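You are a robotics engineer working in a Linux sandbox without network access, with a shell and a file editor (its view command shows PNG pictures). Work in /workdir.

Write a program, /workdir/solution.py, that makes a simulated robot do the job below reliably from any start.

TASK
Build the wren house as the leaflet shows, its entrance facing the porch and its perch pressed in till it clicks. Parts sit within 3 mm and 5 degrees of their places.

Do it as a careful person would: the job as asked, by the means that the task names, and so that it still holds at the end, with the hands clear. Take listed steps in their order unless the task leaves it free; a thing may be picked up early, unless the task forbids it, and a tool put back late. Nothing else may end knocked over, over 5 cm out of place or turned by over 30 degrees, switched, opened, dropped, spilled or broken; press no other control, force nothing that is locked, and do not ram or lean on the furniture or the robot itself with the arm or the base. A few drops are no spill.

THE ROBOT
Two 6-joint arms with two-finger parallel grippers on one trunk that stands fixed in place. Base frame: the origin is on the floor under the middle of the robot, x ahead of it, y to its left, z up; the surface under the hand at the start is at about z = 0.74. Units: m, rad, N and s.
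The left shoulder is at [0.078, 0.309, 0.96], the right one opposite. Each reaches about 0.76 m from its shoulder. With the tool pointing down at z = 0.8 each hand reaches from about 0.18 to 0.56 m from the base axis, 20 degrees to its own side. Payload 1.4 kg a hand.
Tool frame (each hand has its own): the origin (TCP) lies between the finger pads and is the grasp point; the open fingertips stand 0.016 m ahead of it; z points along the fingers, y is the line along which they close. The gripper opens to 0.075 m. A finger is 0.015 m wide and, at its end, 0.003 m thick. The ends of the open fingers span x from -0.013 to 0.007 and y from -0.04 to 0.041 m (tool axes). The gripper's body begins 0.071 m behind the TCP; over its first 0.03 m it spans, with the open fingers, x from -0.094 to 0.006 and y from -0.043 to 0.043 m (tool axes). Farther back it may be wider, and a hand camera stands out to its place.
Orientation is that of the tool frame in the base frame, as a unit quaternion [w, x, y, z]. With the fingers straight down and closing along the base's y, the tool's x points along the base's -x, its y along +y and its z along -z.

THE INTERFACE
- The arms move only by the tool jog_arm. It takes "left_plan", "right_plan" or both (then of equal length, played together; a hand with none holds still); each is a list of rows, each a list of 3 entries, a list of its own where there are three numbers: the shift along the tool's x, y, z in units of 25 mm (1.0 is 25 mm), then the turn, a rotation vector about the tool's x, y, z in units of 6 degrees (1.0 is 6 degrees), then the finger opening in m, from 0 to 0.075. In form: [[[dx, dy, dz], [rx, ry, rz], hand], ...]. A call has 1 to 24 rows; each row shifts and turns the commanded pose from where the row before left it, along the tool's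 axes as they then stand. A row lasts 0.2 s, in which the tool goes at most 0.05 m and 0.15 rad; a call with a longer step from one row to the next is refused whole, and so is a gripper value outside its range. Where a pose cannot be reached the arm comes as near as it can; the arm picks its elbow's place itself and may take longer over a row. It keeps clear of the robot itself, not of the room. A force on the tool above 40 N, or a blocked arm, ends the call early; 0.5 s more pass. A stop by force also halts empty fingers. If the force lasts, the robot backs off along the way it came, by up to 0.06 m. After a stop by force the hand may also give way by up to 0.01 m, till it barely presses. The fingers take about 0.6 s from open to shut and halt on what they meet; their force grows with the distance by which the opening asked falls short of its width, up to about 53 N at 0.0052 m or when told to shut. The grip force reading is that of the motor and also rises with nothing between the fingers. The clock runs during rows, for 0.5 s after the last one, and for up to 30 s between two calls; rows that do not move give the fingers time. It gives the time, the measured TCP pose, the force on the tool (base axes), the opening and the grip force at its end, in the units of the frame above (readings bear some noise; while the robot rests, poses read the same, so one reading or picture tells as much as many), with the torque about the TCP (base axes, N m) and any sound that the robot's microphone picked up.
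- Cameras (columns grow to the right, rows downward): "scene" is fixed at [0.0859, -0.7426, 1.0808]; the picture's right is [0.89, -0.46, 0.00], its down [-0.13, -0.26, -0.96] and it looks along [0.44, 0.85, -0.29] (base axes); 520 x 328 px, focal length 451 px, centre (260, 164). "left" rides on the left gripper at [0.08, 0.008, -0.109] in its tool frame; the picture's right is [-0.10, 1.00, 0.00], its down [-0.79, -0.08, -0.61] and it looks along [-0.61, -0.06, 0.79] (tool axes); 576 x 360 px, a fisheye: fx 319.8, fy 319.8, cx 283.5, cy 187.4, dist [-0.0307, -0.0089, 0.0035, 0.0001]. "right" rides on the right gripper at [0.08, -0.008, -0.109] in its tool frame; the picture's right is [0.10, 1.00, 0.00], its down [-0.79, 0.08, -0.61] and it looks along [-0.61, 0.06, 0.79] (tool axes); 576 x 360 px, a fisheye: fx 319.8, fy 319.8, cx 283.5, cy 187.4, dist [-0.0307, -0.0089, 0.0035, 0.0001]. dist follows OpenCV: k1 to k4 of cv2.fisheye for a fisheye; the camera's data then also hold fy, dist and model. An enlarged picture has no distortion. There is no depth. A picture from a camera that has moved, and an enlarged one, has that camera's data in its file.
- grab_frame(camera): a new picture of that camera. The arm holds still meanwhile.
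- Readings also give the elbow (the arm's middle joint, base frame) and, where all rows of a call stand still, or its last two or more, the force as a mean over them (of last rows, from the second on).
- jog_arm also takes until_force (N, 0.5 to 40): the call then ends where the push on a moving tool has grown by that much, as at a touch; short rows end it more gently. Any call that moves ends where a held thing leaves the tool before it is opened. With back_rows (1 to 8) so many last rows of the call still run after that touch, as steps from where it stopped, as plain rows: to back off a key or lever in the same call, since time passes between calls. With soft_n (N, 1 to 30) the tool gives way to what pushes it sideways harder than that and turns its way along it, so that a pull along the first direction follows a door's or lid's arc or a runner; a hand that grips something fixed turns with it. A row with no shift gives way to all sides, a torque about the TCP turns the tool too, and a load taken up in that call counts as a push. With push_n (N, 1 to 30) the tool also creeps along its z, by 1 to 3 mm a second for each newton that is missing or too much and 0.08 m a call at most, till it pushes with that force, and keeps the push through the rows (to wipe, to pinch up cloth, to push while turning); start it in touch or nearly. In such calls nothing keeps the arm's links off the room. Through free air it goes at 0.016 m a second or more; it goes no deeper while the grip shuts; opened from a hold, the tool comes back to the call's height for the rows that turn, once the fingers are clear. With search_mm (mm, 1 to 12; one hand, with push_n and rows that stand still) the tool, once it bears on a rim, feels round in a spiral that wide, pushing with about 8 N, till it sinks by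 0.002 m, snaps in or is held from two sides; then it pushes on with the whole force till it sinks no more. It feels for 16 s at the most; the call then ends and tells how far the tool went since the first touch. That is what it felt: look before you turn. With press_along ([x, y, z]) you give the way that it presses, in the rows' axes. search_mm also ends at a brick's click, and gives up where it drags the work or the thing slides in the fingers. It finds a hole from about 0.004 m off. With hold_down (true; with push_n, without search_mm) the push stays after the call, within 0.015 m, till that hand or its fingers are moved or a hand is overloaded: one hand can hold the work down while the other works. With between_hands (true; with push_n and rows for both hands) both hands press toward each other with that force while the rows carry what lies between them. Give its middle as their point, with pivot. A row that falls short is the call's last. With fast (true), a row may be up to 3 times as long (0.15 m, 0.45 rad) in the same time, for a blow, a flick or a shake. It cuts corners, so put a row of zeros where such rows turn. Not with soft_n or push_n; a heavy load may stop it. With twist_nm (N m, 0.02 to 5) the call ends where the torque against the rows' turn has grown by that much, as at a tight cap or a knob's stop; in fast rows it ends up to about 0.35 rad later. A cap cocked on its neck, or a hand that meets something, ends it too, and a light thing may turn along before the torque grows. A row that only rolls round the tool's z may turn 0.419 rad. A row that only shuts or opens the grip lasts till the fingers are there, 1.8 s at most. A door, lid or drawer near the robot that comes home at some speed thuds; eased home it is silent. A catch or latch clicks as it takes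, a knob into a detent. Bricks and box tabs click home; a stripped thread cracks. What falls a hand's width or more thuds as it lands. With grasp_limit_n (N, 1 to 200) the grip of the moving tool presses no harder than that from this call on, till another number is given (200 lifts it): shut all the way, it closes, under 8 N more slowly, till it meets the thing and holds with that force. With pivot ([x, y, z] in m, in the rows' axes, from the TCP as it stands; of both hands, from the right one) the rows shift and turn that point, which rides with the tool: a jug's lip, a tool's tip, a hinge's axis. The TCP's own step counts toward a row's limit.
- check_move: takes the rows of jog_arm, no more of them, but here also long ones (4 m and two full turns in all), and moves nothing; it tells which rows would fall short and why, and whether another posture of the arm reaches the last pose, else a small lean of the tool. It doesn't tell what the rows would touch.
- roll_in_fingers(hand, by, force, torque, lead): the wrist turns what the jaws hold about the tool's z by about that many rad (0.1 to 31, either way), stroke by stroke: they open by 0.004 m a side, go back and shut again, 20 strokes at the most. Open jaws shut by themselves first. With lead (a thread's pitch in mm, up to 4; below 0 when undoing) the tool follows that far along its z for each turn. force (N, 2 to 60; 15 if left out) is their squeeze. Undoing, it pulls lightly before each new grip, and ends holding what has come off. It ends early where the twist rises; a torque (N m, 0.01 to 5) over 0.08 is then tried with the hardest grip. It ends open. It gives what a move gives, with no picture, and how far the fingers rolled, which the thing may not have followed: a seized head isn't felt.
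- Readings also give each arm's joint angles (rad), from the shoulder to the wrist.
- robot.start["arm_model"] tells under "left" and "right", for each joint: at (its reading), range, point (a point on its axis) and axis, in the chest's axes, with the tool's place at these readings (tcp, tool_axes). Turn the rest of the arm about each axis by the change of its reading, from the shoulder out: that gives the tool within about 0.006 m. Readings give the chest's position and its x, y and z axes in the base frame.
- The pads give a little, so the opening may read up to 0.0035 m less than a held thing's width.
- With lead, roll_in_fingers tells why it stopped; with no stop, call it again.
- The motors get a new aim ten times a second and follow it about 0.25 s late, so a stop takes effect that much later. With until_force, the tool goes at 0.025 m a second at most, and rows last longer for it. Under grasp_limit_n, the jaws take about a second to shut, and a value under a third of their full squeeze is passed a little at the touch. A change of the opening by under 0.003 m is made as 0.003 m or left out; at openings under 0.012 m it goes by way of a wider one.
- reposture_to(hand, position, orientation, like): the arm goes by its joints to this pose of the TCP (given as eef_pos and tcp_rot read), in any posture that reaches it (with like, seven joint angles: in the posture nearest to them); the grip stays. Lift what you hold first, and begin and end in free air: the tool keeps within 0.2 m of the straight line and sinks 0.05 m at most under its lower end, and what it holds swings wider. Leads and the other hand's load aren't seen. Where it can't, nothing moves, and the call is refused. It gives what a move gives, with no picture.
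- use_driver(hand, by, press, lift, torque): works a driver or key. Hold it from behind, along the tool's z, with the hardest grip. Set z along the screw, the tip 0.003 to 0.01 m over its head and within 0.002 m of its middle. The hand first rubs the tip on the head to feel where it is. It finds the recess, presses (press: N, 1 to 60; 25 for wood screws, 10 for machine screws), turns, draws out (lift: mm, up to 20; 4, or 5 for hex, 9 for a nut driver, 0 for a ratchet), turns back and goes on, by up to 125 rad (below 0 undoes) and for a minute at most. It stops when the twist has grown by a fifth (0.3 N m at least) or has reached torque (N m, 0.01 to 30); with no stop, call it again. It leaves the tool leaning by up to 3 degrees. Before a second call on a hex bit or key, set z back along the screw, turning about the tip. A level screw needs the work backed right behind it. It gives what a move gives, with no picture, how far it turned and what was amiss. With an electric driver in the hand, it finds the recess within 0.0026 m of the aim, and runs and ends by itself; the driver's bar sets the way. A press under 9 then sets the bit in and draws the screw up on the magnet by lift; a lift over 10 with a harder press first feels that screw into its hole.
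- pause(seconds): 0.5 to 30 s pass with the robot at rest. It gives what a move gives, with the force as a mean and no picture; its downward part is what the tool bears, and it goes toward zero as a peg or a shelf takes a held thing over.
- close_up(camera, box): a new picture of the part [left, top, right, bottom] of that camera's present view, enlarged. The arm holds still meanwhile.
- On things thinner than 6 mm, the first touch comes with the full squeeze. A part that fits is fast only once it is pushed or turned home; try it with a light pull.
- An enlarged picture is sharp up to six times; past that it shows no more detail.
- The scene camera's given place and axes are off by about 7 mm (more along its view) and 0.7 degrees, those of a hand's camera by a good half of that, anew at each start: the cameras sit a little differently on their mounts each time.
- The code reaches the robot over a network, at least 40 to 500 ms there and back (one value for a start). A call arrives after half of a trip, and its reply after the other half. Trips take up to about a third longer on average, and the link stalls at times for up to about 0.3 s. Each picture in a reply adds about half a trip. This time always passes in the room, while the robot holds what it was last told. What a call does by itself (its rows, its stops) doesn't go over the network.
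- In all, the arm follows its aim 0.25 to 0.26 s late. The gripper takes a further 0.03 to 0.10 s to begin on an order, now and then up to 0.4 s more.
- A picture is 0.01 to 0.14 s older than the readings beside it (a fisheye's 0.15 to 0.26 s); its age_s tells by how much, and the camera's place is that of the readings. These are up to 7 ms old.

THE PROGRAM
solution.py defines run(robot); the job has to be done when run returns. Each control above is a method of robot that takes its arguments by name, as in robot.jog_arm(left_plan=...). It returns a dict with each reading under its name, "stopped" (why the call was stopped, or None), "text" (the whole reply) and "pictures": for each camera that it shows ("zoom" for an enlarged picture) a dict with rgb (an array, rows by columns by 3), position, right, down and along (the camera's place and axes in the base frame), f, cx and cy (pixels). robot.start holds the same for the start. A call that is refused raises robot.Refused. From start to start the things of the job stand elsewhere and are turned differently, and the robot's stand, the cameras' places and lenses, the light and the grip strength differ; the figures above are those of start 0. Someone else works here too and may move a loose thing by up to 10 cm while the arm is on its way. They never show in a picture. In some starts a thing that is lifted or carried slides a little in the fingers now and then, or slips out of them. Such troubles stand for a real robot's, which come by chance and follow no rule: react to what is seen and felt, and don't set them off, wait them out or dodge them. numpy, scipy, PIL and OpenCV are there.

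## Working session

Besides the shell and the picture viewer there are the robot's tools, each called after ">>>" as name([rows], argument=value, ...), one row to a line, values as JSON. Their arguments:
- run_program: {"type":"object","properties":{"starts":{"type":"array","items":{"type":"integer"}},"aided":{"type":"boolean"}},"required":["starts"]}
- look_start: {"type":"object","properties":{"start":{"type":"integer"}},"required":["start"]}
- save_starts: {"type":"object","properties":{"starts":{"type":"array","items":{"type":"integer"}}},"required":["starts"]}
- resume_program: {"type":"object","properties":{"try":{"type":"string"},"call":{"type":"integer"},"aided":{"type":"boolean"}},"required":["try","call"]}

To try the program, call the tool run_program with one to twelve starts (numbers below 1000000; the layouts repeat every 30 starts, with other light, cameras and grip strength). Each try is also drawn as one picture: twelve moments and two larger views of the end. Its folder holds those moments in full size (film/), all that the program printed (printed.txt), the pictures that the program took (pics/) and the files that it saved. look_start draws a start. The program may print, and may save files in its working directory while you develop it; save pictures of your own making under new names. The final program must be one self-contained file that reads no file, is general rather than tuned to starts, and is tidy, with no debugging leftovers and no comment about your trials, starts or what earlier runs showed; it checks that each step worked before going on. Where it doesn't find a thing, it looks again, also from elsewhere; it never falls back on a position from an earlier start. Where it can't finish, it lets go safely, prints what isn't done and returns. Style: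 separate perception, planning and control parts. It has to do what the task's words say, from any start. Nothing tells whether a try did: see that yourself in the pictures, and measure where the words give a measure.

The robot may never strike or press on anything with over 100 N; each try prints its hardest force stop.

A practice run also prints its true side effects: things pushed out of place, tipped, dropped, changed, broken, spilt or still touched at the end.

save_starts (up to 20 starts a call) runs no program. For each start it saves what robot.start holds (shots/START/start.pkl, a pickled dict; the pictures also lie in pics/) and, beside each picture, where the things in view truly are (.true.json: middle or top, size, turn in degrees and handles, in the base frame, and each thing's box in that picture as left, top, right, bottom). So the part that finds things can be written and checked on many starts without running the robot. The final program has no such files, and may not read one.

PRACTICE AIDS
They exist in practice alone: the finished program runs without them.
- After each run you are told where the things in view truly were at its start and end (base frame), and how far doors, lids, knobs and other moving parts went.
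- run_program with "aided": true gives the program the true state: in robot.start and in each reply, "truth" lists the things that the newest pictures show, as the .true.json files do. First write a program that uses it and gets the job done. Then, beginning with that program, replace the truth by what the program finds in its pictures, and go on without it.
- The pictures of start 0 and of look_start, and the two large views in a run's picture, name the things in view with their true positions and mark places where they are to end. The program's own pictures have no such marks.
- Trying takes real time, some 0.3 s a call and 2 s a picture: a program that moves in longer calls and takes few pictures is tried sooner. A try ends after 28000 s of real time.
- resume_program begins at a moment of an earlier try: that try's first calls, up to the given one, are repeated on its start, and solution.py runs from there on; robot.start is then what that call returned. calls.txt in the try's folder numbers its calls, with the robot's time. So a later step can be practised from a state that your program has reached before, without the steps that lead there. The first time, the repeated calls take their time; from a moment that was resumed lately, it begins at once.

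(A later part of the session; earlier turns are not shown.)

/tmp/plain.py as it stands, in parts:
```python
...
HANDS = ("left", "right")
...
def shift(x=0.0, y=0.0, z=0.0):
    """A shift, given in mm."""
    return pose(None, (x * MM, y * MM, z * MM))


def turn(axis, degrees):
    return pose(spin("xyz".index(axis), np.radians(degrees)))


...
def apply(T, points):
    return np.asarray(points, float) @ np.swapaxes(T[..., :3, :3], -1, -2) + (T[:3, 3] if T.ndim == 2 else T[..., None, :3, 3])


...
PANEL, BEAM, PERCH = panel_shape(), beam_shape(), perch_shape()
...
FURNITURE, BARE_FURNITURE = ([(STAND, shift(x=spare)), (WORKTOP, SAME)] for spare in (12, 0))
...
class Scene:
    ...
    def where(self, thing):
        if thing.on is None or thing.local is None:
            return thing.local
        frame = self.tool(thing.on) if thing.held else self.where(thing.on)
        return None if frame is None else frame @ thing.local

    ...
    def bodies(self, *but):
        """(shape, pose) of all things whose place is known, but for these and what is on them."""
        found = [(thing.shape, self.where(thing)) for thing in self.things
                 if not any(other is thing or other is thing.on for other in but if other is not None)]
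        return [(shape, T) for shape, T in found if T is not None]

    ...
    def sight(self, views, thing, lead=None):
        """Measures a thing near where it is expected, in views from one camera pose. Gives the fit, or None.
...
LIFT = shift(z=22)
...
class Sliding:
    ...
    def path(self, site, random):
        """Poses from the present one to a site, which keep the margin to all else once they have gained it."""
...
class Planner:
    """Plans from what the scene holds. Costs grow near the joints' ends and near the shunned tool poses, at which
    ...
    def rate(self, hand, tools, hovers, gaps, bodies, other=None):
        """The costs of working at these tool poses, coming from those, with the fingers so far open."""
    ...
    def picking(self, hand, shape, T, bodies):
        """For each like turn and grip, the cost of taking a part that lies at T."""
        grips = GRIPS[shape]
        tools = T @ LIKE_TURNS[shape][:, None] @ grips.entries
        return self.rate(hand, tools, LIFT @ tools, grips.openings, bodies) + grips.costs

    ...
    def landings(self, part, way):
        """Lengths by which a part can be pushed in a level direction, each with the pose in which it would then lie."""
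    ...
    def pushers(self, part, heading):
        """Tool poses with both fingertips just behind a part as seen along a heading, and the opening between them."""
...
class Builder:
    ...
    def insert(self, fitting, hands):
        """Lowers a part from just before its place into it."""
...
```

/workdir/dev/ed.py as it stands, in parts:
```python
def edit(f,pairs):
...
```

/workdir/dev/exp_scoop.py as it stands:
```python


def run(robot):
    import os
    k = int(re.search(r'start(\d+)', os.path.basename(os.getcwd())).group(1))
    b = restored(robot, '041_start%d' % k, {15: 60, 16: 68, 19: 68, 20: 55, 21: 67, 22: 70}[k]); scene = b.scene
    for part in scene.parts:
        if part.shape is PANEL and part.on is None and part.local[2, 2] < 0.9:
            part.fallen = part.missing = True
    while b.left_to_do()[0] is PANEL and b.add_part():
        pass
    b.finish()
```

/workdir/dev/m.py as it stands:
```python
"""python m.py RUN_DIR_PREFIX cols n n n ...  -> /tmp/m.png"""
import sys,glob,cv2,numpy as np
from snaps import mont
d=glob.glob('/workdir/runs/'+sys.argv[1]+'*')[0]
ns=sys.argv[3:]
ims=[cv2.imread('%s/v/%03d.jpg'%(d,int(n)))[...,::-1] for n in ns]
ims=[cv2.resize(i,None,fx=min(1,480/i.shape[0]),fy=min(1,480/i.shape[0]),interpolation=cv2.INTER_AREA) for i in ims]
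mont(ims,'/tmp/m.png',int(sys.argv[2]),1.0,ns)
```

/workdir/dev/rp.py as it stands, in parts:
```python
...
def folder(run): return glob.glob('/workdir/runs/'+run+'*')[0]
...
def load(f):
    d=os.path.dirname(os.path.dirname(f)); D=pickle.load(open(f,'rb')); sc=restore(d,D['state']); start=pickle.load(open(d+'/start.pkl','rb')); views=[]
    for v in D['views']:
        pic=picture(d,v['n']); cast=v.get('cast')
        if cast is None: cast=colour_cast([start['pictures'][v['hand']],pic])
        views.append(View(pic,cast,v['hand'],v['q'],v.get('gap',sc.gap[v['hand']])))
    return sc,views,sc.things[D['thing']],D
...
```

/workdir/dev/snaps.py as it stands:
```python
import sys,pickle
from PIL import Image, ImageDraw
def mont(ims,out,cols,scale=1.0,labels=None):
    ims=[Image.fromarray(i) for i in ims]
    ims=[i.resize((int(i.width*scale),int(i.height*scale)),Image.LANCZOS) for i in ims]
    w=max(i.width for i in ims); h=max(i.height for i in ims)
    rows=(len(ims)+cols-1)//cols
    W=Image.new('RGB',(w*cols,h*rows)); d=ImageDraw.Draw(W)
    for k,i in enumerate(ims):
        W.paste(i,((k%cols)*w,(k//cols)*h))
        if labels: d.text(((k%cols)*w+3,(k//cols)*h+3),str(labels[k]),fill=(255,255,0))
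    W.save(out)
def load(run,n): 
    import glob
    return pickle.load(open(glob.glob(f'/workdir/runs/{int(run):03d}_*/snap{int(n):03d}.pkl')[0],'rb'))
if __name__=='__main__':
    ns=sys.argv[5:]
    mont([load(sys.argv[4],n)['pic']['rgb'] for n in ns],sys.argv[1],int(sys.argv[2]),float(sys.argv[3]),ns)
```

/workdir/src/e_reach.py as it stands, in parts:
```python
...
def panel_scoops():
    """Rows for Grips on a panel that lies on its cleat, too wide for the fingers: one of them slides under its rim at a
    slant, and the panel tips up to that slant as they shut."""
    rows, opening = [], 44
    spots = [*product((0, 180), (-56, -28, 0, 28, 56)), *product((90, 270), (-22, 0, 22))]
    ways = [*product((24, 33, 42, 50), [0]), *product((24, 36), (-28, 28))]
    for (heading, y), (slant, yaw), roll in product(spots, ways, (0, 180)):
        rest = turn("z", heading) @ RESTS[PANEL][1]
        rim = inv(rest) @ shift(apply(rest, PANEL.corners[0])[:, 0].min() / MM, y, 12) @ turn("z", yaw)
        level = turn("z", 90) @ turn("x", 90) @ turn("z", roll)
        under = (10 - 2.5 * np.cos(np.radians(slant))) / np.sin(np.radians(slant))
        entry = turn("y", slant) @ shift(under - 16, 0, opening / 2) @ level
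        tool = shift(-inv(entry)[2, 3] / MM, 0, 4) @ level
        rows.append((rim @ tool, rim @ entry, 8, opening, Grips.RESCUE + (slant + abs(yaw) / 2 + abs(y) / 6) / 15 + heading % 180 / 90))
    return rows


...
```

```bash
cd /workdir/runs/043_start19; cut -c1-170 log.txt | head -95
```

```text
 495.6 #2 FIND roof panel
         v001r sight floor ok 0.90/482 [ 0.2  0.6  0.1  0.  -0.   0. ] s6
         v001r sight rack ok 0.96/26 [-0.   0.   0.1  0.   0.   0. ] s0
         v001r sight tray ok 0.98/54 [ 0. -0. -0. -0. -0.  0.] s0
         v001r search roof panel ok 1.00/97 [-0.4 -0.1 -0.1 -0.2  0.   0. ] s-1
         v002r sight roof panel ok 1.00/120 [ 0.1  0.1 -0.   0.2 -0.  -0. ] s0
 495.6 #4 FETCH roof panel
 495.6 #4 TAKE roof panel grip[ 40.5  28.    4.  -69.3 -69.3  69.3]
       r p[350.2 -99.2 809.1] lag[-0.5 -0.4  0.1 -0.1 -0.2  0. ] F[-1.3  0.5  0.4] gap 0.0   
       r p[349.7 -99.3 809.1] lag[ 0.5  0.1  0.  -0.   0.1  0.1] F[-0.2  0.3 -0.5] gap 44.0   
         v003r sight roof panel ok 0.99/197 [-0.3 -0.9  1.   0.5  0.4 -0.1] s3
       r p[330.  -64.2 776.5] lag[-0.8  0.2  0.5 -0.2 -0.2 -0.1] F[-0.6 -0.4  1.8] gap 44.0   
         v004r sight roof panel ok 0.91/152 [-8.1  3.3  2.3 -1.5 -5.5  8. ] s1033
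!! the roof panel has been moved
 516.1 #9 WITHDRAW left
 516.1 #9 WITHDRAW right
       r p[351.8 -98.4 809.2] lag[-0.8 -0.5  0.3  0.  -0.   0.1] F[-0.2 -0.3 -1.3] gap 44.0   
 518.7 #10 FETCH roof panel
 518.7 #10 TAKE roof panel grip[ 42.8 -56.    4.  -69.3 -69.3  69.3]
       r p[417.1 -82.  820.6] lag[-0.3 -0.2  0.7  0.   0.  -0.1] F[ 0.8 -0.5  0.2] gap 44.0   
         v005r sight roof panel ok 0.99/104 [-0.4  2.6 -1.2  1.6  4.   0.2] s147
       r p[397.  -40.5 786.7] lag[ 0.3 -0.6 -0.   0.1 -0.2 -0.1] F[0.4 0.1 0.6] gap 44.0   
         v006r sight roof panel ok 0.98/106 [-0.8 -0.1 -0.4 -0.2 -0.2 -0. ] s1
       r p[395.8 -36.6 783.1] lag[ 0.3 -0.7 -0.1 -0.1 -0.2 -0. ] F[-0.4 -0.2  0.1] gap 44.4   
       r p[392.  -24.  801.3] lag[-1.7 22.1 -3.1 -6.3  1.   2. ] F[ 0.2 -1.4  6.4] gap 8.5   
       r p[392.8 -28.4 809.4] lag[  1.9 -13.7   4.8   4.3  -0.7  -1.3] F[2.  0.9 0.8] gap 8.1   
 529.7 #17 WITHDRAW right
       r p[393.5 -31.4 813.4] lag[ 0.5 -5.   0.4  1.3  0.  -0.6] F[-0.1  0.5 -1.6] gap 8.1   
 530.8 #18 DELIVER roof panel
 530.8 #18 REGRIP roof panel
         v007r sight roof panel ok 0.62/53 [ 1.6 -2.6 -1.4 -0.7  0.3 -0.2] s7
 530.8 #19 HAND_OVER roof panel  grip[   2.3   -0.    26.8 -171.7    0.    54.1]
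       r p[ 365.4    3.5 1010.6] lag[108.4  87.9  18.3 -13.  -14.7  28.5] F[-0.5 -2.2 -1.3] gap 8.1   
       r p[ 302.6  130.4 1001.9] lag[-3.5  2.1  2.4 -0.  -0.1 -0.6] F[0.4 1.7 0. ] gap 8.1   
 540.8 #21 TAKE roof panel grip[   2.3   -0.    26.8 -171.7    0.    54.1]
       l p[ 245.8  413.  1006. ] lag[ 0.1 -0.1 -0.3  0.   0.  -0.1] F[-0.5 -0.4 -0.7] gap 34.4   
       l p[ 349.7  147.4 1057.7] lag[-2.3  1.5  1.2 -0.2 -0.1 -0.2] F[0.9 1.  0.4] gap 34.4   
         v008l sight roof panel ok 0.91/202 [16.  -1.   0.5  1.2  0.3 -7. ] s52
 545.6 #24 DELIVER roof panel
 545.6 #24 REGRIP roof panel
         v009r sight roof panel ok 0.64/66 [ 0.8  1.2  1.4 -0.1  0.1 -0.9] s2
 545.6 #25 HAND_OVER roof panel  grip[  -9.    -6.3   26.8 -107.3  107.3   33.8]
       l p[ 243.   407.5 1005.5] lag[ 1.8 -2.3 -0.6  0.1  0.4 -0.2] F[-0.5 -1.6 -1.2] gap 34.4   
       r p[263.7  31.1 970.2] lag[ 0.5 -1.5 -0.9  0.3  0.1 -0.1] F[-0.8  1.7 -0.5] gap 8.1   
 552.7 #27 TAKE roof panel grip[  -9.    -6.3   26.8 -107.3  107.3   33.8]
       l p[ 243.   407.5 1005.5] lag[ 0. -0.  0. -0.  0.  0.] F[-0.5 -0.5  0. ] gap 34.4   
       l p[ 336.1   41.3 1010.2] lag[ 4.6 -2.9  0.9  0.4  0.6 -0.3] F[ 1.9 -0.9  1.4] gap 34.4   
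       l p[ 336.4   40.6 1011.2] lag[-1.2 -0.6  0.   0.1 -0.2 -0.1] F[-0.5  0.4 -0.6] gap 74.4   
         v010l sight roof panel ok 0.83/169 [-0.3  1.6 -2.1 -0.  -0.3  1. ] s5
       l p[328.9  32.4 984.7] lag[-0.2 -0.7 -1.2  0.1 -0.2  0.1] F[1.3 0.7 1.3] gap 74.4   
         v011l sight roof panel ok 0.79/190 [-0.   0.2 -0.1 -0.   0.   0.2] s2
       l p[326.9  30.5 978.4] lag[ 1.2 -0.  -0.  -0.1 -0.   0. ] F[-0.5  0.3  0.5] gap 74.4   
       l p[327.4  30.2 978.7] lag[-0.6  0.1  0.2  0.   0.2  0. ] F[-0.5  0.1  0.1] gap 58.8   
       r p[263.7  29.8 969.2] lag[-0.1 -0.7 -0.   0.1 -0.   0.1] F[ 0.1  0.2 -0.8] gap 22.2   
 565.4 #36 WITHDRAW right
       r p[ 248.3   -9.2 1000. ] lag[ 1.7 -2.4  0.6  0.8  0.4  0. ] F[0.2 1.4 0.1] gap 22.2   
       r p[ 267.7 -394.5  996.3] lag[-22.3  15.5   8.8   5.6  -2.3 -13.3] F[-1.7 -0.1 -1. ] gap 22.2   
       r p[ 245.2 -412.1 1004.5] lag[ 0.1 -2.   0.6  0.1  0.3 -0.4] F[-1.8  0.2 -0.9] gap 22.2   
 574.6 #39 DELIVER roof panel
       l p[452.8 159.3 898.8] lag[ 1.7 -0.4 -0.9 -0.3  0.3 -0.1] F[-2.7 -0.6  0.5] gap 58.8   
         v012l sight floor ok 0.73/66 [-2.1  2.6 -1.6  0.3  0.2 -0.2] s26
         v012l sight roof panel ok 0.83/181 [ 0.2  0.4 -0.2 -0.4 -0.2  0. ] s0
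 578.1 #41 WATCH right roof panel
       r p[ 245.4 -411.5 1004.5] lag[ 0.1  0.6  0.2 -0.1 -0.   0.4] F[ 0.6 -0.2  0.3] gap 75.1   
       r p[ 357.6   42.1 1005.7] lag[-2.9  1.8 -1.7 -0.  -0.4  0.2] F[-1.5 -2.1 -1.2] gap 75.1   
         v013r sight floor ok 0.77/448 [ 5.   4.2  1.   0.  -0.4 -1.2] s77
         v013r sight roof panel ok 0.87/136 [-0.5  1.3 -0.3 -0.4  0.4 -0. ] s4
         v014l sight floor ok 0.76/78 [ 0.1  0.3  0.2  0.  -0.   0.1] s1
         v014l sight roof panel ok 0.80/174 [ 0.1  0.1  0.1  0.3 -0.1 -0.1] s1
       l p[450.4 160.3 892.1] lag[-1.  -0.2 -1.6  0.1 -0.2 -0.1] F[-0.2 -0.7  0.9] gap 58.8   
 587.1 #46 INSERT  
         v015r sight floor ok 0.76/453 [-0.   0.1  0.1  0.   0.  -0. ] s1
         v015r sight roof panel ok 0.84/137 [ 0.1  0.5 -0.1 -0.3 -0.  -0. ] s1
         v016l sight floor ok 0.84/81 [ 0.7 -0.2 -0.2 -0.  -0.1  0. ] s3
         v016l sight roof panel ok 0.82/177 [ 0.  -0.2 -0.1  0.1 -0.1 -0. ] s2
       l p[447.3 158.6 886.3] lag[ 1.4  0.1  1.5  0.2  0.3 -0.1] F[2.7 0.7 0.2] gap 58.8   
       l p[442.4 153.1 876.5] lag[-2.5 -0.1 -0.9 -0.2 -0.6 -0. ] F[4.2 2.1 3.6] gap 58.8 U  
   => depth 11.8 of 12 offsets [ 0.2  1.5 -0.6 -0.   1.5  0.2]
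 591.1 #50 RELEASE roof panel
       l p[442.2 152.2 876.7] lag[-0.4 -0.7  0.5  0.   0.   0.3] F[1.8 1.2 1.4] gap 72.9   
 592.2 #51 WITHDRAW left
       l p[455.4 162.8 902.1] lag[ 1.1 -0.7  0.6  0.2  0.  -0.1] F[-2.8 -0.2  0.2] gap 72.9   
 593.8 #52 CHECK roof panel  
         v017r sight floor ok 0.84/382 [-0.4  0.   0.   0.  -0.  -0. ] s0
         v017r sight roof panel ok 0.88/147 [-0.9  1.1  0.1  0.1 -0.2 -0.1] s0
         v018l sight floor ok 0.84/221 [-0.3  1.8 -0.5  0.2  0.   0. ] s3
         v018l sight roof panel ok 0.83/171 [ 0.5  0.  -0.1  0.2  0.   0. ] s2
   => placed roof panel [-0.9  1.1  0.4  0.3 -0.2 -0.1]
 593.8 #54 FETCH roof panel
 593.8 #54 TAKE roof panel grip[ -4.    0.   26.3   0.  180.    0. ]
       l p[ 243.8  409.3 1004.8] lag[ 0.2 -0.7 -0.2 -0.   0.1 -0.2] F[0.6 0.5 0.3] gap 72.9   
       r p[ 357.2   43.2 1005.5] lag[-0.5  0.3 -0.6  0.  -0.   0.3] F[-1.2 -2.2 -0.5] gap 33.7   
       r p[ 404.3 -130.9  805.4] lag[ 0.8 -1.3  2.1 -0.1 -0.   0.3] F[0.  0.9 0.9] gap 33.7   
         v019r sight roof panel ok 0.91/256 [-0.7  0.4 -0.   0.1  0.1  1.3] s37
       r p[ 404.8 -130.4  779.7] lag[-0.1 -2.1  0.5 -0.3  0.3  0.1] F[-0.7  0.   0.8] gap 33.7   
```

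```bash
cd /workdir/dev; python m.py 043_start19 3 2 3 4 5 6 7
```

```text
(no output)
```

View /tmp/m.png

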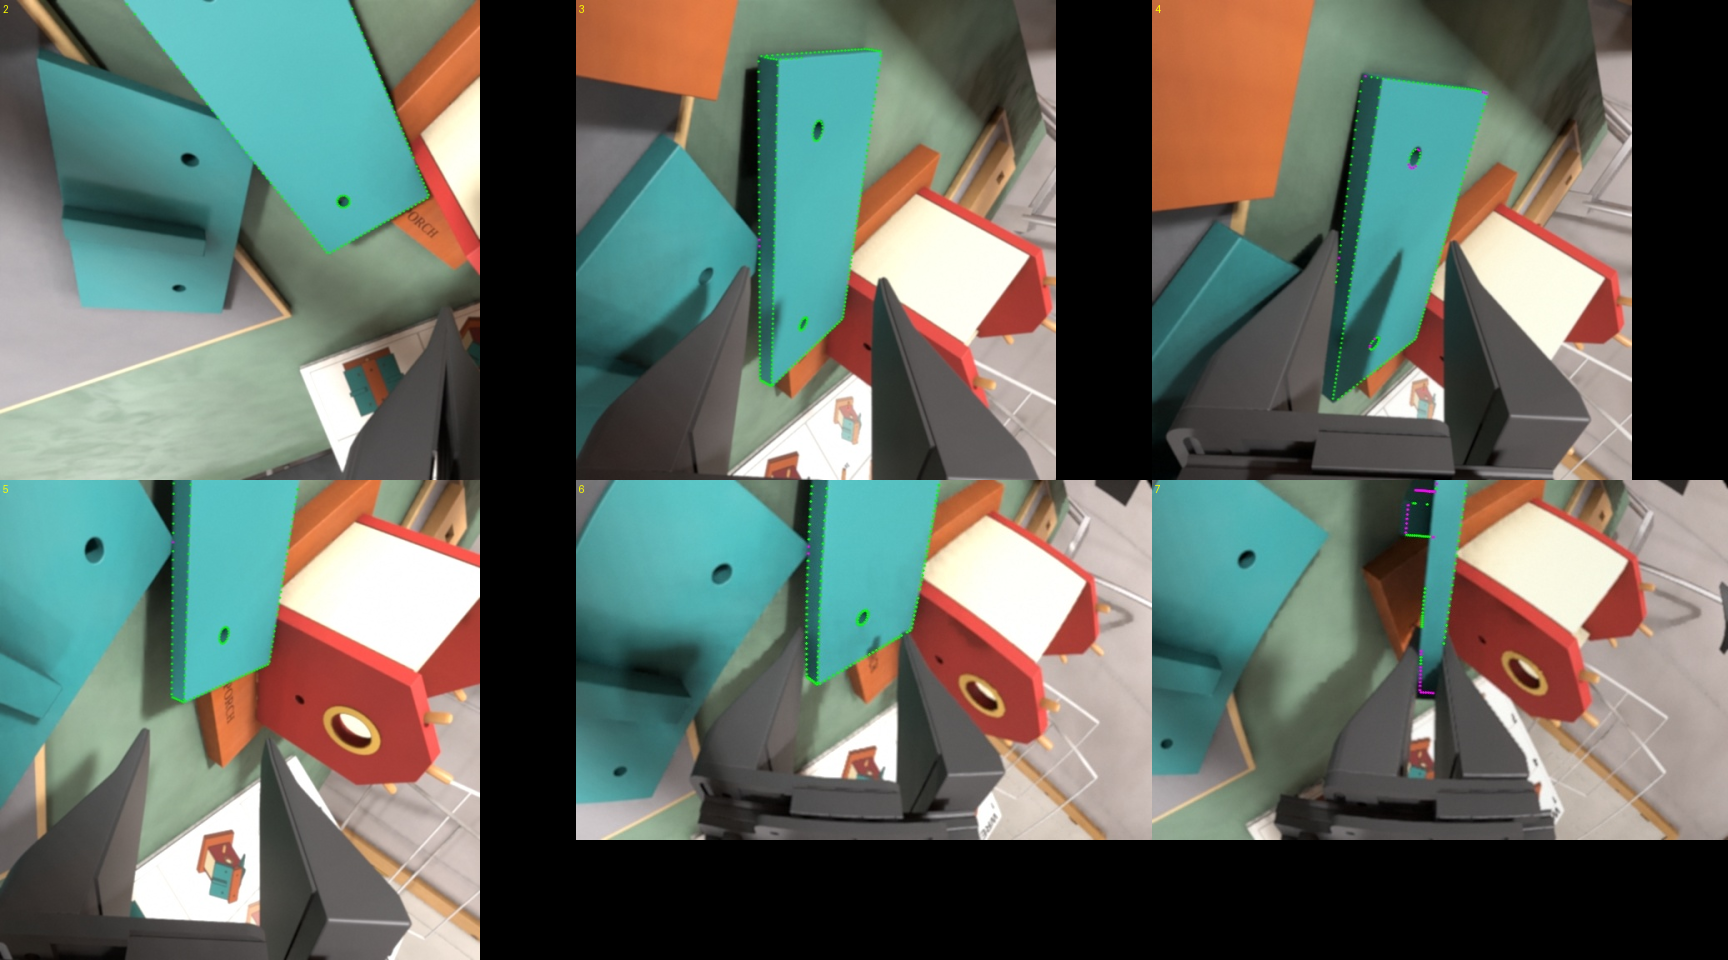

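```bash
cd /workdir/dev; cat > /tmp/e1.py <<'EOF'
import sys; sys.path.insert(0,'/workdir/dev')
from ed import edit
edit('e_reach.py',[("""        under = (10 - 2.5 * np.cos(np.radians(slant))) / np.sin(np.radians(slant))
        entry = turn("y", slant) @ shift(under - 16, 0, opening / 2) @ level
""","""        under = (10.5 - 4.7 * np.cos(np.radians(slant))) / np.sin(np.radians(slant))
        entry = turn("y", slant) @ shift(under - 16, 0, opening / 2 - 2.2) @ level
""")])
EOF
python /tmp/e1.py; ./mkexp.sh /workdir/dev/exp_scoop.py; cut -c1-170 ../runs/043_start19/log.txt | sed -n '95,135p'
```

```text
       r p[ 404.8 -130.4  779.7] lag[-0.1 -2.1  0.5 -0.3  0.3  0.1] F[-0.7  0.   0.8] gap 33.7   
         v020r sight roof panel ok 0.89/241 [-0.5 -0.  -0.1  0.1  0.1  0.2] s6
       r p[ 402.6 -130.2  775. ] lag[0.6 0.1 0.3 0.2 0.1 0. ] F[ 2.8  1.8 10.9] gap 33.3   
       r p[ 401.5 -130.2  775.1] lag[ 0.6  0.9 -0.2 -0.1  0.2  0. ] F[1.9 1.4 8.8] gap 12.9   
 608.1 #62 WITHDRAW right
       r p[ 400.7 -130.   804.6] lag[ 0.2  0.7  2.5  0.  -0.  -0.1] F[ 1.  -0.2 -1.9] gap 12.9   
 609.7 #63 DELIVER roof panel
       r p[361.2 -51.5 868.3] lag[  49.8 -111.5    6.     3.1   23.8  -16.7] F[1.5 0.9 0.1] gap 0.0  stopped in row 5 (right hand): the held thing left the tool; the comm
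!! the roof panel slipped out of the fingers
 611.7 #64 WITHDRAW left
 611.7 #64 WITHDRAW right
 611.7 #64 FIND roof panel
         v021r sight floor ok 0.97/290 [ 0.   1.2  0.7  0.2 -0.  -0.1] s3
         v021r sight rack ok 0.98/40 [-0.3  0.6  0.5 -0.   0.1 -0.1] s2
         v021r sight tray ok 0.78/38 [ 0.4  0.2  0.3  0.  -0.  -0. ] s2
         v021r search roof panel ok 0.87/233 [-13.8 -41.  -15.4   6.6  13.    5.7] s-1
         v022r sight roof panel ok 0.93/249 [ 0.   0.2  0.3 -0.1 -0.1 -0. ] s2
 611.7 #66 FETCH roof panel
 611.7 #66 TAKE roof panel grip[ -8.6   0.   27.3   0.  155.    0. ]
       r p[390.8 -87.  808. ] lag[ 0.2 -1.  -0.7  0.1 -0.1  0.2] F[ 1.   1.2 -1.4] gap 0.0   
       r p[390.5 -87.4 807.8] lag[ 0.5  0.  -0.  -0.   0.  -0.1] F[ 1.8  0.9 -0.5] gap 34.0   
         v023r sight roof panel ok 0.92/246 [ 0.4  2.1  0.   0.3 -0.   0.2] s7
       r p[391.6 -86.9 780.4] lag[-0.3 -0.4 -0.2 -0.1  0.4  0. ] F[-0.9  0.3 -0.1] gap 34.0   
         v024r sight roof panel ok 0.86/238 [ 0.   0.3 -0.1  0.   0.   0. ] s1
       r p[390.9 -87.6 774.6] lag[ 0.9  0.1  0.1  0.1 -0.1 -0.1] F[-0.7  0.   5.1] gap 34.0   
       r p[391.8 -85.6 774.4] lag[-1.9  0.4  1.  -0.2 -0.7 -0.1] F[0.3 0.  5.6] gap 12.9   
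 635.3 #73 WITHDRAW right
       r p[390.5 -86.1 803.5] lag[ 2.2  0.6  2.1 -0.2  0.5  0.1] F[ 0.2 -0.3 -1.7] gap 12.9   
 636.9 #74 DELIVER roof panel
       r p[322.4  58.  901.1] lag[ 0.7 -1.7 -1.7 -0.1  0.1  0.1] F[0.1 0.6 1.2] gap 12.9   
         v025r sight floor ok 0.85/100 [-0.6  1.3 -0.6  0.1  0.1  0.1] s2
         v025r sight roof panel ok 0.92/232 [ 1.3 -0.2 -0.6  0.   0.2 -0. ] s1
 642.3 #76 WATCH left roof panel
       l p[ 243.5  409.3 1004.8] lag[ 0. -0. -0.  0. -0.  0.] F[ 0.2  0.1 -0.1] gap 72.9   
       l p[307.7 186.5 999.8] lag[-0.2 -0.8 -1.1 -0.3 -0.1 -0.2] F[ 0.9 -1.   1. ] gap 72.9   
         v026l sight floor ok 0.74/454 [-1.1  3.1 -0.5  0.3  0.3  0.3] s12
         v026l sight roof panel ok 0.90/189 [ 0.   0.3 -0.3  0.   0.1  0.3] s2
         v027r sight floor ok 0.88/104 [ 0. -0. -0.  0.  0. -0.] s0
         v027r sight roof panel ok 0.93/235 [ 0.1 -0.   0.1 -0.  -0.1 -0.1] s0
       r p[326.3  63.9 890.9] lag[ 0.9  1.   0.2 -0.2  0.1 -0.2] F[-0.1 -0.7 -1.1] gap 12.9   
 649.0 #81 INSERT  
```

>>> resume_program(try="041_start15", call=187, aided=true)

```text
start 15: the program ran to its end; ended at 415 s after 43 calls; force stops 0; side effects: none; picture: runs/044_start15/film.png
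truly, at the start (base frame, m): wren house floor middle [0.469, 0.113, 0.749], turned 74.0 degrees; plain gable middle [0.498, 0.351, 0.828], turned -92.0 degrees; entrance gable middle [0.428, 0.353, 0.828], turned -92.0 degrees; wren house wall middle [0.353, 0.356, 0.803], turned -92.0 degrees; roof panel middle [0.419, -0.149, 0.759], turned -8.0 degrees; wren house wall middle [0.283, 0.358, 0.803], turned -92.0 degrees; roof panel middle [0.461, -0.316, 0.759], turned 89.0 degrees; ridge beam middle [0.268, -0.15, 0.758], turned -169.0 degrees; perch middle [0.287, -0.301, 0.755], turned 52.0 degrees; roof parts board middle [0.376, -0.249, 0.751], turned -84.0 degrees; slotted wall board middle [0.388, 0.354, 0.752], turned -92.0 degrees
truly, at the end (base frame, m): wren house floor middle [0.387, 0.11, 0.749], turned 45.0 degrees; plain gable middle [0.341, 0.157, 0.821], turned 45.0 degrees; entrance gable middle [0.411, 0.086, 0.821], turned 45.0 degrees; wren house wall middle [0.412, 0.157, 0.796], turned 135.0 degrees; roof panel middle [0.413, 0.158, 0.868], turned 45.0 degrees; wren house wall middle [0.34, 0.086, 0.796], turned 135.0 degrees; roof panel middle [0.34, 0.085, 0.868], turned -135.0 degrees; ridge beam middle [0.268, -0.15, 0.758], turned -169.0 degrees; perch middle [0.287, -0.301, 0.755], turned 52.0 degrees; slotted wall board middle [0.388, 0.354, 0.752], turned -92.0 degrees; roof parts board middle [0.376, -0.249, 0.751], turned -84.0 degrees
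```

>>> resume_program(try="041_start16", call=226, aided=true)

```text
start 16: the program ran to its end; ended at 570 s after 59 calls; force stops 0; side effects: none; picture: runs/045_start16/film.png
truly, at the start (base frame, m): wren house floor middle [0.508, 0.176, 0.749], turned 100.0 degrees; plain gable middle [0.552, 0.39, 0.828], turned -90.0 degrees; entrance gable middle [0.482, 0.39, 0.828], turned -90.0 degrees; wren house wall middle [0.407, 0.39, 0.803], turned -90.0 degrees; roof panel middle [0.5, -0.114, 0.759], turned 88.0 degrees; wren house wall middle [0.337, 0.39, 0.803], turned -90.0 degrees; roof panel middle [0.509, -0.275, 0.759], turned 104.0 degrees; ridge beam middle [0.342, -0.135, 0.758], turned 0.0 degrees; perch middle [0.389, -0.131, 0.755], turned -35.0 degrees; slotted wall board middle [0.442, 0.39, 0.752], turned -90.0 degrees; roof parts board middle [0.442, -0.17, 0.751], turned -90.0 degrees; wren house leaflet middle [0.745, 0.142, 0.873], turned -93.0 degrees
truly, at the end (base frame, m): wren house floor middle [0.432, 0.154, 0.749], turned 57.0 degrees; plain gable middle [0.377, 0.189, 0.821], turned -123.0 degrees; entrance gable middle [0.462, 0.136, 0.821], turned 57.0 degrees; wren house wall middle [0.446, 0.204, 0.796], turned 147.0 degrees; roof panel middle [0.391, 0.12, 0.868], turned -123.0 degrees; wren house wall middle [0.392, 0.12, 0.796], turned 147.0 degrees; roof panel middle [0.448, 0.206, 0.868], turned 57.0 degrees; ridge beam middle [0.342, -0.135, 0.758], turned 0.0 degrees; perch middle [0.388, -0.133, 0.755], turned -109.0 degrees; slotted wall board middle [0.442, 0.39, 0.752], turned -90.0 degrees; roof parts board middle [0.442, -0.17, 0.751], turned -90.0 degrees
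```

>>> resume_program(try="041_start20", call=166, aided=true)

```text
start 20: the program ran to its end; ended at 371 s after 76 calls; force stops 0; side effects: none; picture: runs/046_start20/film.png
truly, at the start (base frame, m): wren house floor middle [0.311, 0.017, 0.749], turned 147.0 degrees; plain gable middle [0.449, 0.276, 0.828], turned -93.0 degrees; entrance gable middle [0.379, 0.28, 0.828], turned -93.0 degrees; wren house wall middle [0.304, 0.283, 0.803], turned -93.0 degrees; roof panel middle [0.402, -0.201, 0.759], turned -91.0 degrees; wren house wall middle [0.233, 0.285, 0.803], turned -93.0 degrees; roof panel middle [0.366, -0.342, 0.759], turned -27.0 degrees; ridge beam middle [0.247, -0.223, 0.758], turned -1.0 degrees; perch middle [0.304, -0.199, 0.755], turned -47.0 degrees; roof parts board middle [0.346, -0.259, 0.751], turned -91.0 degrees; slotted wall board middle [0.339, 0.281, 0.752], turned -93.0 degrees; wren house leaflet middle [0.634, -0.023, 0.873], turned -94.0 degrees
truly, at the end (base frame, m): wren house floor middle [0.314, 0.018, 0.749], turned 146.0 degrees; plain gable middle [0.278, -0.037, 0.821], turned -33.0 degrees; entrance gable middle [0.334, 0.047, 0.821], turned 147.0 degrees; wren house wall middle [0.264, 0.033, 0.796], turned -124.0 degrees; roof panel middle [0.349, -0.023, 0.868], turned -34.0 degrees; wren house wall middle [0.347, -0.022, 0.796], turned -124.0 degrees; roof panel middle [0.263, 0.033, 0.868], turned 146.0 degrees; ridge beam middle [0.247, -0.223, 0.758], turned -1.0 degrees; perch middle [0.304, -0.199, 0.755], turned -47.0 degrees; slotted wall board middle [0.339, 0.281, 0.752], turned -93.0 degrees; roof parts board middle [0.346, -0.259, 0.751], turned -91.0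 degrees
there is no free route
```

>>> resume_program(try="041_start21", call=229, aided=true)

```text
start 21: the program ran to its end; ended at 597 s after 93 calls; force stops 0; side effects: none; picture: runs/047_start21/film.png
truly, at the start (base frame, m): wren house floor middle [0.403, 0.093, 0.749], turned -46.0 degrees; plain gable middle [0.552, 0.34, 0.828], turned -90.0 degrees; entrance gable middle [0.482, 0.34, 0.828], turned -90.0 degrees; wren house wall middle [0.407, 0.34, 0.803], turned -90.0 degrees; roof panel middle [0.459, -0.125, 0.759], turned -94.0 degrees; wren house wall middle [0.337, 0.34, 0.803], turned -90.0 degrees; roof panel middle [0.454, -0.311, 0.759], turned -79.0 degrees; ridge beam middle [0.336, -0.178, 0.758], turned -3.0 degrees; perch middle [0.412, -0.225, 0.755], turned 178.0 degrees; roof parts board middle [0.434, -0.219, 0.751], turned -93.0 degrees; slotted wall board middle [0.442, 0.34, 0.752], turned -90.0 degrees
truly, at the end (base frame, m): wren house floor middle [0.409, 0.117, 0.749], turned 28.0 degrees; plain gable middle [0.379, 0.174, 0.821], turned -152.0 degrees; entrance gable middle [0.426, 0.086, 0.821], turned 27.0 degrees; wren house wall middle [0.446, 0.153, 0.796], turned 118.0 degrees; roof panel middle [0.357, 0.106, 0.868], turned -152.0 degrees; wren house wall middle [0.358, 0.107, 0.796], turned -62.0 degrees; roof panel middle [0.448, 0.154, 0.868], turned 28.0 degrees; ridge beam middle [0.336, -0.178, 0.758], turned -3.0 degrees; perch middle [0.412, -0.223, 0.755], turned 93.0 degrees; slotted wall board middle [0.442, 0.34, 0.752], turned -90.0 degrees; roof parts board middle [0.434, -0.219, 0.751], turned -93.0 degrees
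the roof panel is not seen where it should be
```

>>> resume_program(try="041_start22", call=219, aided=true)

```text
start 22: the program ran to its end; ended at 612 s after 72 calls; force stops 0; side effects: none; picture: runs/048_start22/film.png
truly, at the start (base frame, m): wren house floor middle [0.443, 0.167, 0.749], turned 19.0 degrees; plain gable middle [0.599, 0.418, 0.828], turned -88.0 degrees; entrance gable middle [0.529, 0.416, 0.828], turned -88.0 degrees; wren house wall middle [0.454, 0.414, 0.803], turned -88.0 degrees; roof panel middle [0.551, -0.063, 0.759], turned -88.0 degrees; wren house wall middle [0.384, 0.412, 0.803], turned -88.0 degrees; roof panel middle [0.592, -0.227, 0.759], turned 53.0 degrees; ridge beam middle [0.423, -0.049, 0.758], turned 14.0 degrees; perch middle [0.45, -0.22, 0.755], turned 20.0 degrees; roof parts board middle [0.498, -0.124, 0.751], turned -88.0 degrees; slotted wall board middle [0.489, 0.415, 0.752], turned -88.0 degrees
truly, at the end (base frame, m): wren house floor middle [0.443, 0.167, 0.749], turned 19.0 degrees; plain gable middle [0.422, 0.229, 0.821], turned -161.0 degrees; entrance gable middle [0.455, 0.135, 0.821], turned 19.0 degrees; wren house wall middle [0.486, 0.198, 0.796], turned 109.0 degrees; roof panel middle [0.39, 0.166, 0.868], turned -161.0 degrees; wren house wall middle [0.391, 0.165, 0.796], turned 109.0 degrees; roof panel middle [0.466, 0.044, 0.762], turned 150.0 degrees; ridge beam middle [0.424, -0.049, 0.759], turned 16.0 degrees; perch middle [0.45, -0.22, 0.755], turned 20.0 degrees; slotted wall board middle [0.489, 0.415, 0.752], turned -88.0 degrees
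the roof panel can be neither taken nor pushed
the roof panel can be neither taken nor pushed
the roof panel can be neither taken nor pushed
the roof panel can be neither taken nor pushed
the roof panel can be neither taken nor pushed
the roof panel can be neither taken nor pushed
the roof panel can be neither taken nor pushed
the roof panel can be neither taken nor pushed
the roof panel can be neither taken nor pushed
the roof panel can be neither taken nor pushed
the roof panel can be neither taken nor pushed
```

```bash
cd /workdir/runs; for r in 044_start15 045_start16 046_start20 047_start21 048_start22; do echo == $r; grep -v "^       [lr] p\|^         v" $r/log.txt | cut -c1-130 | grep -v "WITHDRAW\|WATCH\|CHECK\|RELEASE\|INSERT\|depth" | head -32; done
```

```text
== 044_start15
 329.1 #2 FIND roof panel
 329.1 #4 FETCH roof panel
 329.1 #4 TAKE roof panel grip[ 0.  76.7  4.  90.   0.  -0. ]
 361.9 #14 DELIVER roof panel
 361.9 #14 REGRIP roof panel
 361.9 #15 HAND_OVER roof panel  grip[   2.3   -0.    26.8 -171.7    0.    54.1]
 369.3 #17 TAKE roof panel grip[   2.3   -0.    26.8 -171.7    0.    54.1]
 386.9 #28 DELIVER roof panel
   => placed roof panel [-1.8 -0.3  0.6  0.   0.   0.2]
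 405.9 #43 FINISH 
errors {'left': array([-1. ,  0.2, -0.3,  0.8, -1.7, -5.5,  0. ,  0.1,  0. ,  0.5,  1.1,  0. ]), 'right': array([-0. ,  0.6, -0.5,
== 045_start16
 451.6 #2 FIND roof panel
 451.6 #4 FETCH roof panel
 451.6 #4 TAKE roof panel grip[ 45.2  -0.    4.   69.3 -69.3 -69.3]
 484.0 #13 DELIVER roof panel
   => placed roof panel [-1.   0.1  0.6  0.1 -1.1  0. ]
 511.4 #28 FETCH roof panel
 511.4 #28 TAKE roof panel grip[  -1.7    0.    27.    -0.  -168.    -0. ]
 530.4 #38 DELIVER roof panel
   => placed roof panel [-0.4  0.9  0.8  0.1  0.2  0.1]
 560.0 #59 FINISH 
errors {'left': array([ 0.2,  0.2, -0.2, -1.8, -1.3,  1. ,  0. ,  0. ,  0.1,  1. ,  0.8,  0. ]), 'right': array([-0.5, -0.2, -0.3,
== 046_start20
 248.6 #2 FIND roof panel
 248.6 #4 FETCH roof panel
 248.6 #4 TAKE roof panel grip[  2.2 -80.1   4.  -88.  -22.   22. ]
 268.6 #13 DELIVER roof panel
 268.6 #13 REGRIP roof panel
 268.6 #14 HAND_OVER roof panel  grip[   3.8   -0.    25.9 -166.3    0.    68.9]
!! there is no free route
 268.6 #14 DELIVER roof panel
 268.6 #14 REGRIP roof panel
 268.6 #15 HAND_OVER roof panel  grip[   3.8   -0.    25.9 -166.3    0.    68.9]
 275.9 #16 TAKE roof panel grip[   3.8   -0.    25.9 -166.3    0.    68.9]
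 295.8 #27 DELIVER roof panel
   => placed roof panel [-0.8  0.8  0.5  0.1 -0.   0. ]
 316.1 #44 FETCH roof panel
 316.1 #44 TAKE roof panel grip[   0.6   -0.    27.3 -175.7    0.    39. ]
 331.6 #53 DELIVER roof panel
   => placed roof panel [-1.  -0.2  1.  -0.1  0.3 -0. ]
 359.8 #75 FINISH 
errors {'left': array([ 0.6,  0. , -0.7,  0.3, -0. , -2.8,  0. ,  0.1,  0.2,  0.7,  0.9,  0. ]), 'right': array([-0.7,  0.5, -0.2,
== 047_start21
 420.8 #2 FIND roof panel
 420.8 #4 FETCH roof panel
 420.8 #4 TAKE roof panel grip[ -6.3   0.   27.2   0.  168.    0. ]
 446.4 #13 DELIVER roof panel
   => placed roof panel [-0.5  0.4  0.5  0.2  0.3  0.1]
 464.2 #29 FETCH roof panel
 464.2 #29 TAKE roof panel grip[ 39.7 -56.    4.  -69.3 -69.3  69.3]
!! the roof panel is not seen where it should be
 474.2 #34 FIND roof panel
 488.3 #39 FETCH roof panel
 488.3 #39 TAKE roof panel grip[ 43.   -0.    4.  -69.3 -69.3  69.3]
 513.4 #48 DELIVER roof panel
 513.4 #48 REGRIP roof panel
 513.4 #49 HAND_OVER roof panel  grip[  -1.7   -0.    27.2 -179.     0.    18.8]
 523.5 #51 TAKE roof panel grip[  -1.7   -0.    27.2 -179.     0.    18.8]
 545.5 #64 DELIVER roof panel
 545.5 #64 REGRIP roof panel
 545.5 #65 HAND_OVER roof panel  grip[-17.2  71.6   4.   84.9 -35.2 -35.2]
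 550.3 #66 TAKE roof panel grip[-17.2  71.6   4.   84.9 -35.2 -35.2]
 567.7 #78 DELIVER roof panel
   => placed roof panel [-1.9  0.3  0.3  0.5 -0.6 -0.1]
 586.2 #93 FINISH 
errors {'left': array([-2. ,  0.4, -1.2,  3. , -1. ,  0.3,  0. ,  0. ,  0.2,  0.7,  0.7,  0. ]), 'right': array([ 2. , -0.1,  0. ,
== 048_start22
 356.7 #2 FIND roof panel
 385.0 #9 FETCH roof panel
 385.0 #9 TAKE roof panel grip[-10.3   0.   26.8   0.  145.    0. ]
 411.2 #18 DELIVER roof panel
   => placed roof panel [0.  1.1 1.2 0.2 0.4 0.1]
 429.3 #33 FETCH roof panel
 429.3 #33 NUDGE roof panel
 443.2 #38 FIND roof panel
 453.7 #43 FETCH roof panel
 453.7 #43 NUDGE roof panel
!! the roof panel can be neither taken nor pushed
 453.7 #43 FIND roof panel
 467.6 #46 FETCH roof panel
 467.6 #46 NUDGE roof panel
!! the roof panel can be neither taken nor pushed
 467.6 #46 FIND roof panel
 483.2 #49 FETCH roof panel
 483.2 #49 NUDGE roof panel
!! the roof panel can be neither taken nor pushed
 483.2 #49 FIND roof panel
 496.5 #52 FETCH roof panel
 496.5 #52 NUDGE roof panel
!! the roof panel can be neither taken nor pushed
 496.5 #52 FIND roof panel
 510.6 #55 FETCH roof panel
 510.6 #55 NUDGE roof panel
!! the roof panel can be neither taken nor pushed
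 510.6 #55 FIND roof panel
 525.1 #58 FETCH roof panel
 525.1 #58 NUDGE roof panel
!! the roof panel can be neither taken nor pushed
 525.1 #58 FIND roof panel
```

```bash
cd /workdir/dev; ls ../runs/048_start22/v/*.pkl | tail -4; cat > top.py <<'EOF'
from rp import *
np.set_printoptions(precision=1,suppress=True,linewidth=200)
def top(sc,name='/tmp/top.png',extra=()):
    im=np.full((700,1100,3),255,np.uint8)
    P=lambda p:np.c_[550-p[:,1]*1e3,780-p[:,0]*1e3].astype(np.int32)
    for s,T in sc.bodies()+[FURNITURE[0]]+list(extra):
        for c in s.corners: cv2.polylines(im,[cv2.convexHull(P(apply(T,c)))],True,{'teal':(128,128,0),'orange':(0,128,255),'red':(0,0,200)}.get(s.main_colour,(90,90,90)),1)
    cv2.imwrite(name,im)
EOF
cat > t.py <<'EOF'
from top import *
sc,views,th,D=load(sorted(glob.glob(folder('048_start22')+'/v/*_sight_[89].pkl'))[-1])
f=sc.sight(views,th,0); p=Planner(sc); print(sc.where(th)*[1,1,1,1e3]); top(sc)
for heading in range(0,360,20):
    way=turn('z',heading)[:3,0]; tools,gap=p.pushers(th,heading)
    if tools:
        tools=np.array(tools); c=np.array([p.rate(h,tools,LIFT@tools,gap,sc.bodies()) for h in HANDS])
        print(heading,np.isfinite(c).sum(1),[l for l,_ in p.landings(th,way)])
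for but in ([],[sc.parts[6]],[sc.house]):
    print([np.isfinite(p.picking(h,PANEL,sc.where(th),sc.bodies(th,*but))).sum() for h in HANDS])
EOF
python t.py; python m.py 048_start22 3 15 16 17 18 19 20
```

```text
../runs/048_start22/v/036_sight_0.pkl
../runs/048_start22/v/036_sight_1.pkl
../runs/048_start22/v/036_sight_2.pkl
../runs/048_start22/v/037_sight_8.pklTraceback (most recent call last):
  File "/workdir/dev/t.py", line 2, in <module>
    sc,views,th,D=load(sorted(glob.glob(folder('048_start22')+'/v/*_sight_[89].pkl'))[-1])
                  ~~~~^^^^^^^^^^^^^^^^^^^^^^^^^^^^^^^^^^^^^^^^^^^^^^^^^^^^^^^^^^^^^^^^^^^^
  File "/workdir/dev/rp.py", line 16, in load
    d=os.path.dirname(os.path.dirname(f)); D=pickle.load(open(f,'rb')); sc=restore(d,D['state']); start=pickle.load(open(d+'/start.pkl','rb')); views=[]
                                                                           ~~~~~~~^^^^^^^^^^^^^^
  File "/workdir/dev/rp.py", line 11, in restore
    sc=Scene({h:Kinematics(start,h) for h in HANDS},st['mounts'],{h:View(start['pictures'][h],(0,0),h,None,0.075) for h in HANDS}); sc.errors,sc.covariance,sc.q,sc.gap=st['errors'],st['cov'],st['q'],st['gap']
                                                                         ~~~~~~~~~~~~~~~~~^^^
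KeyError: 'left'
```

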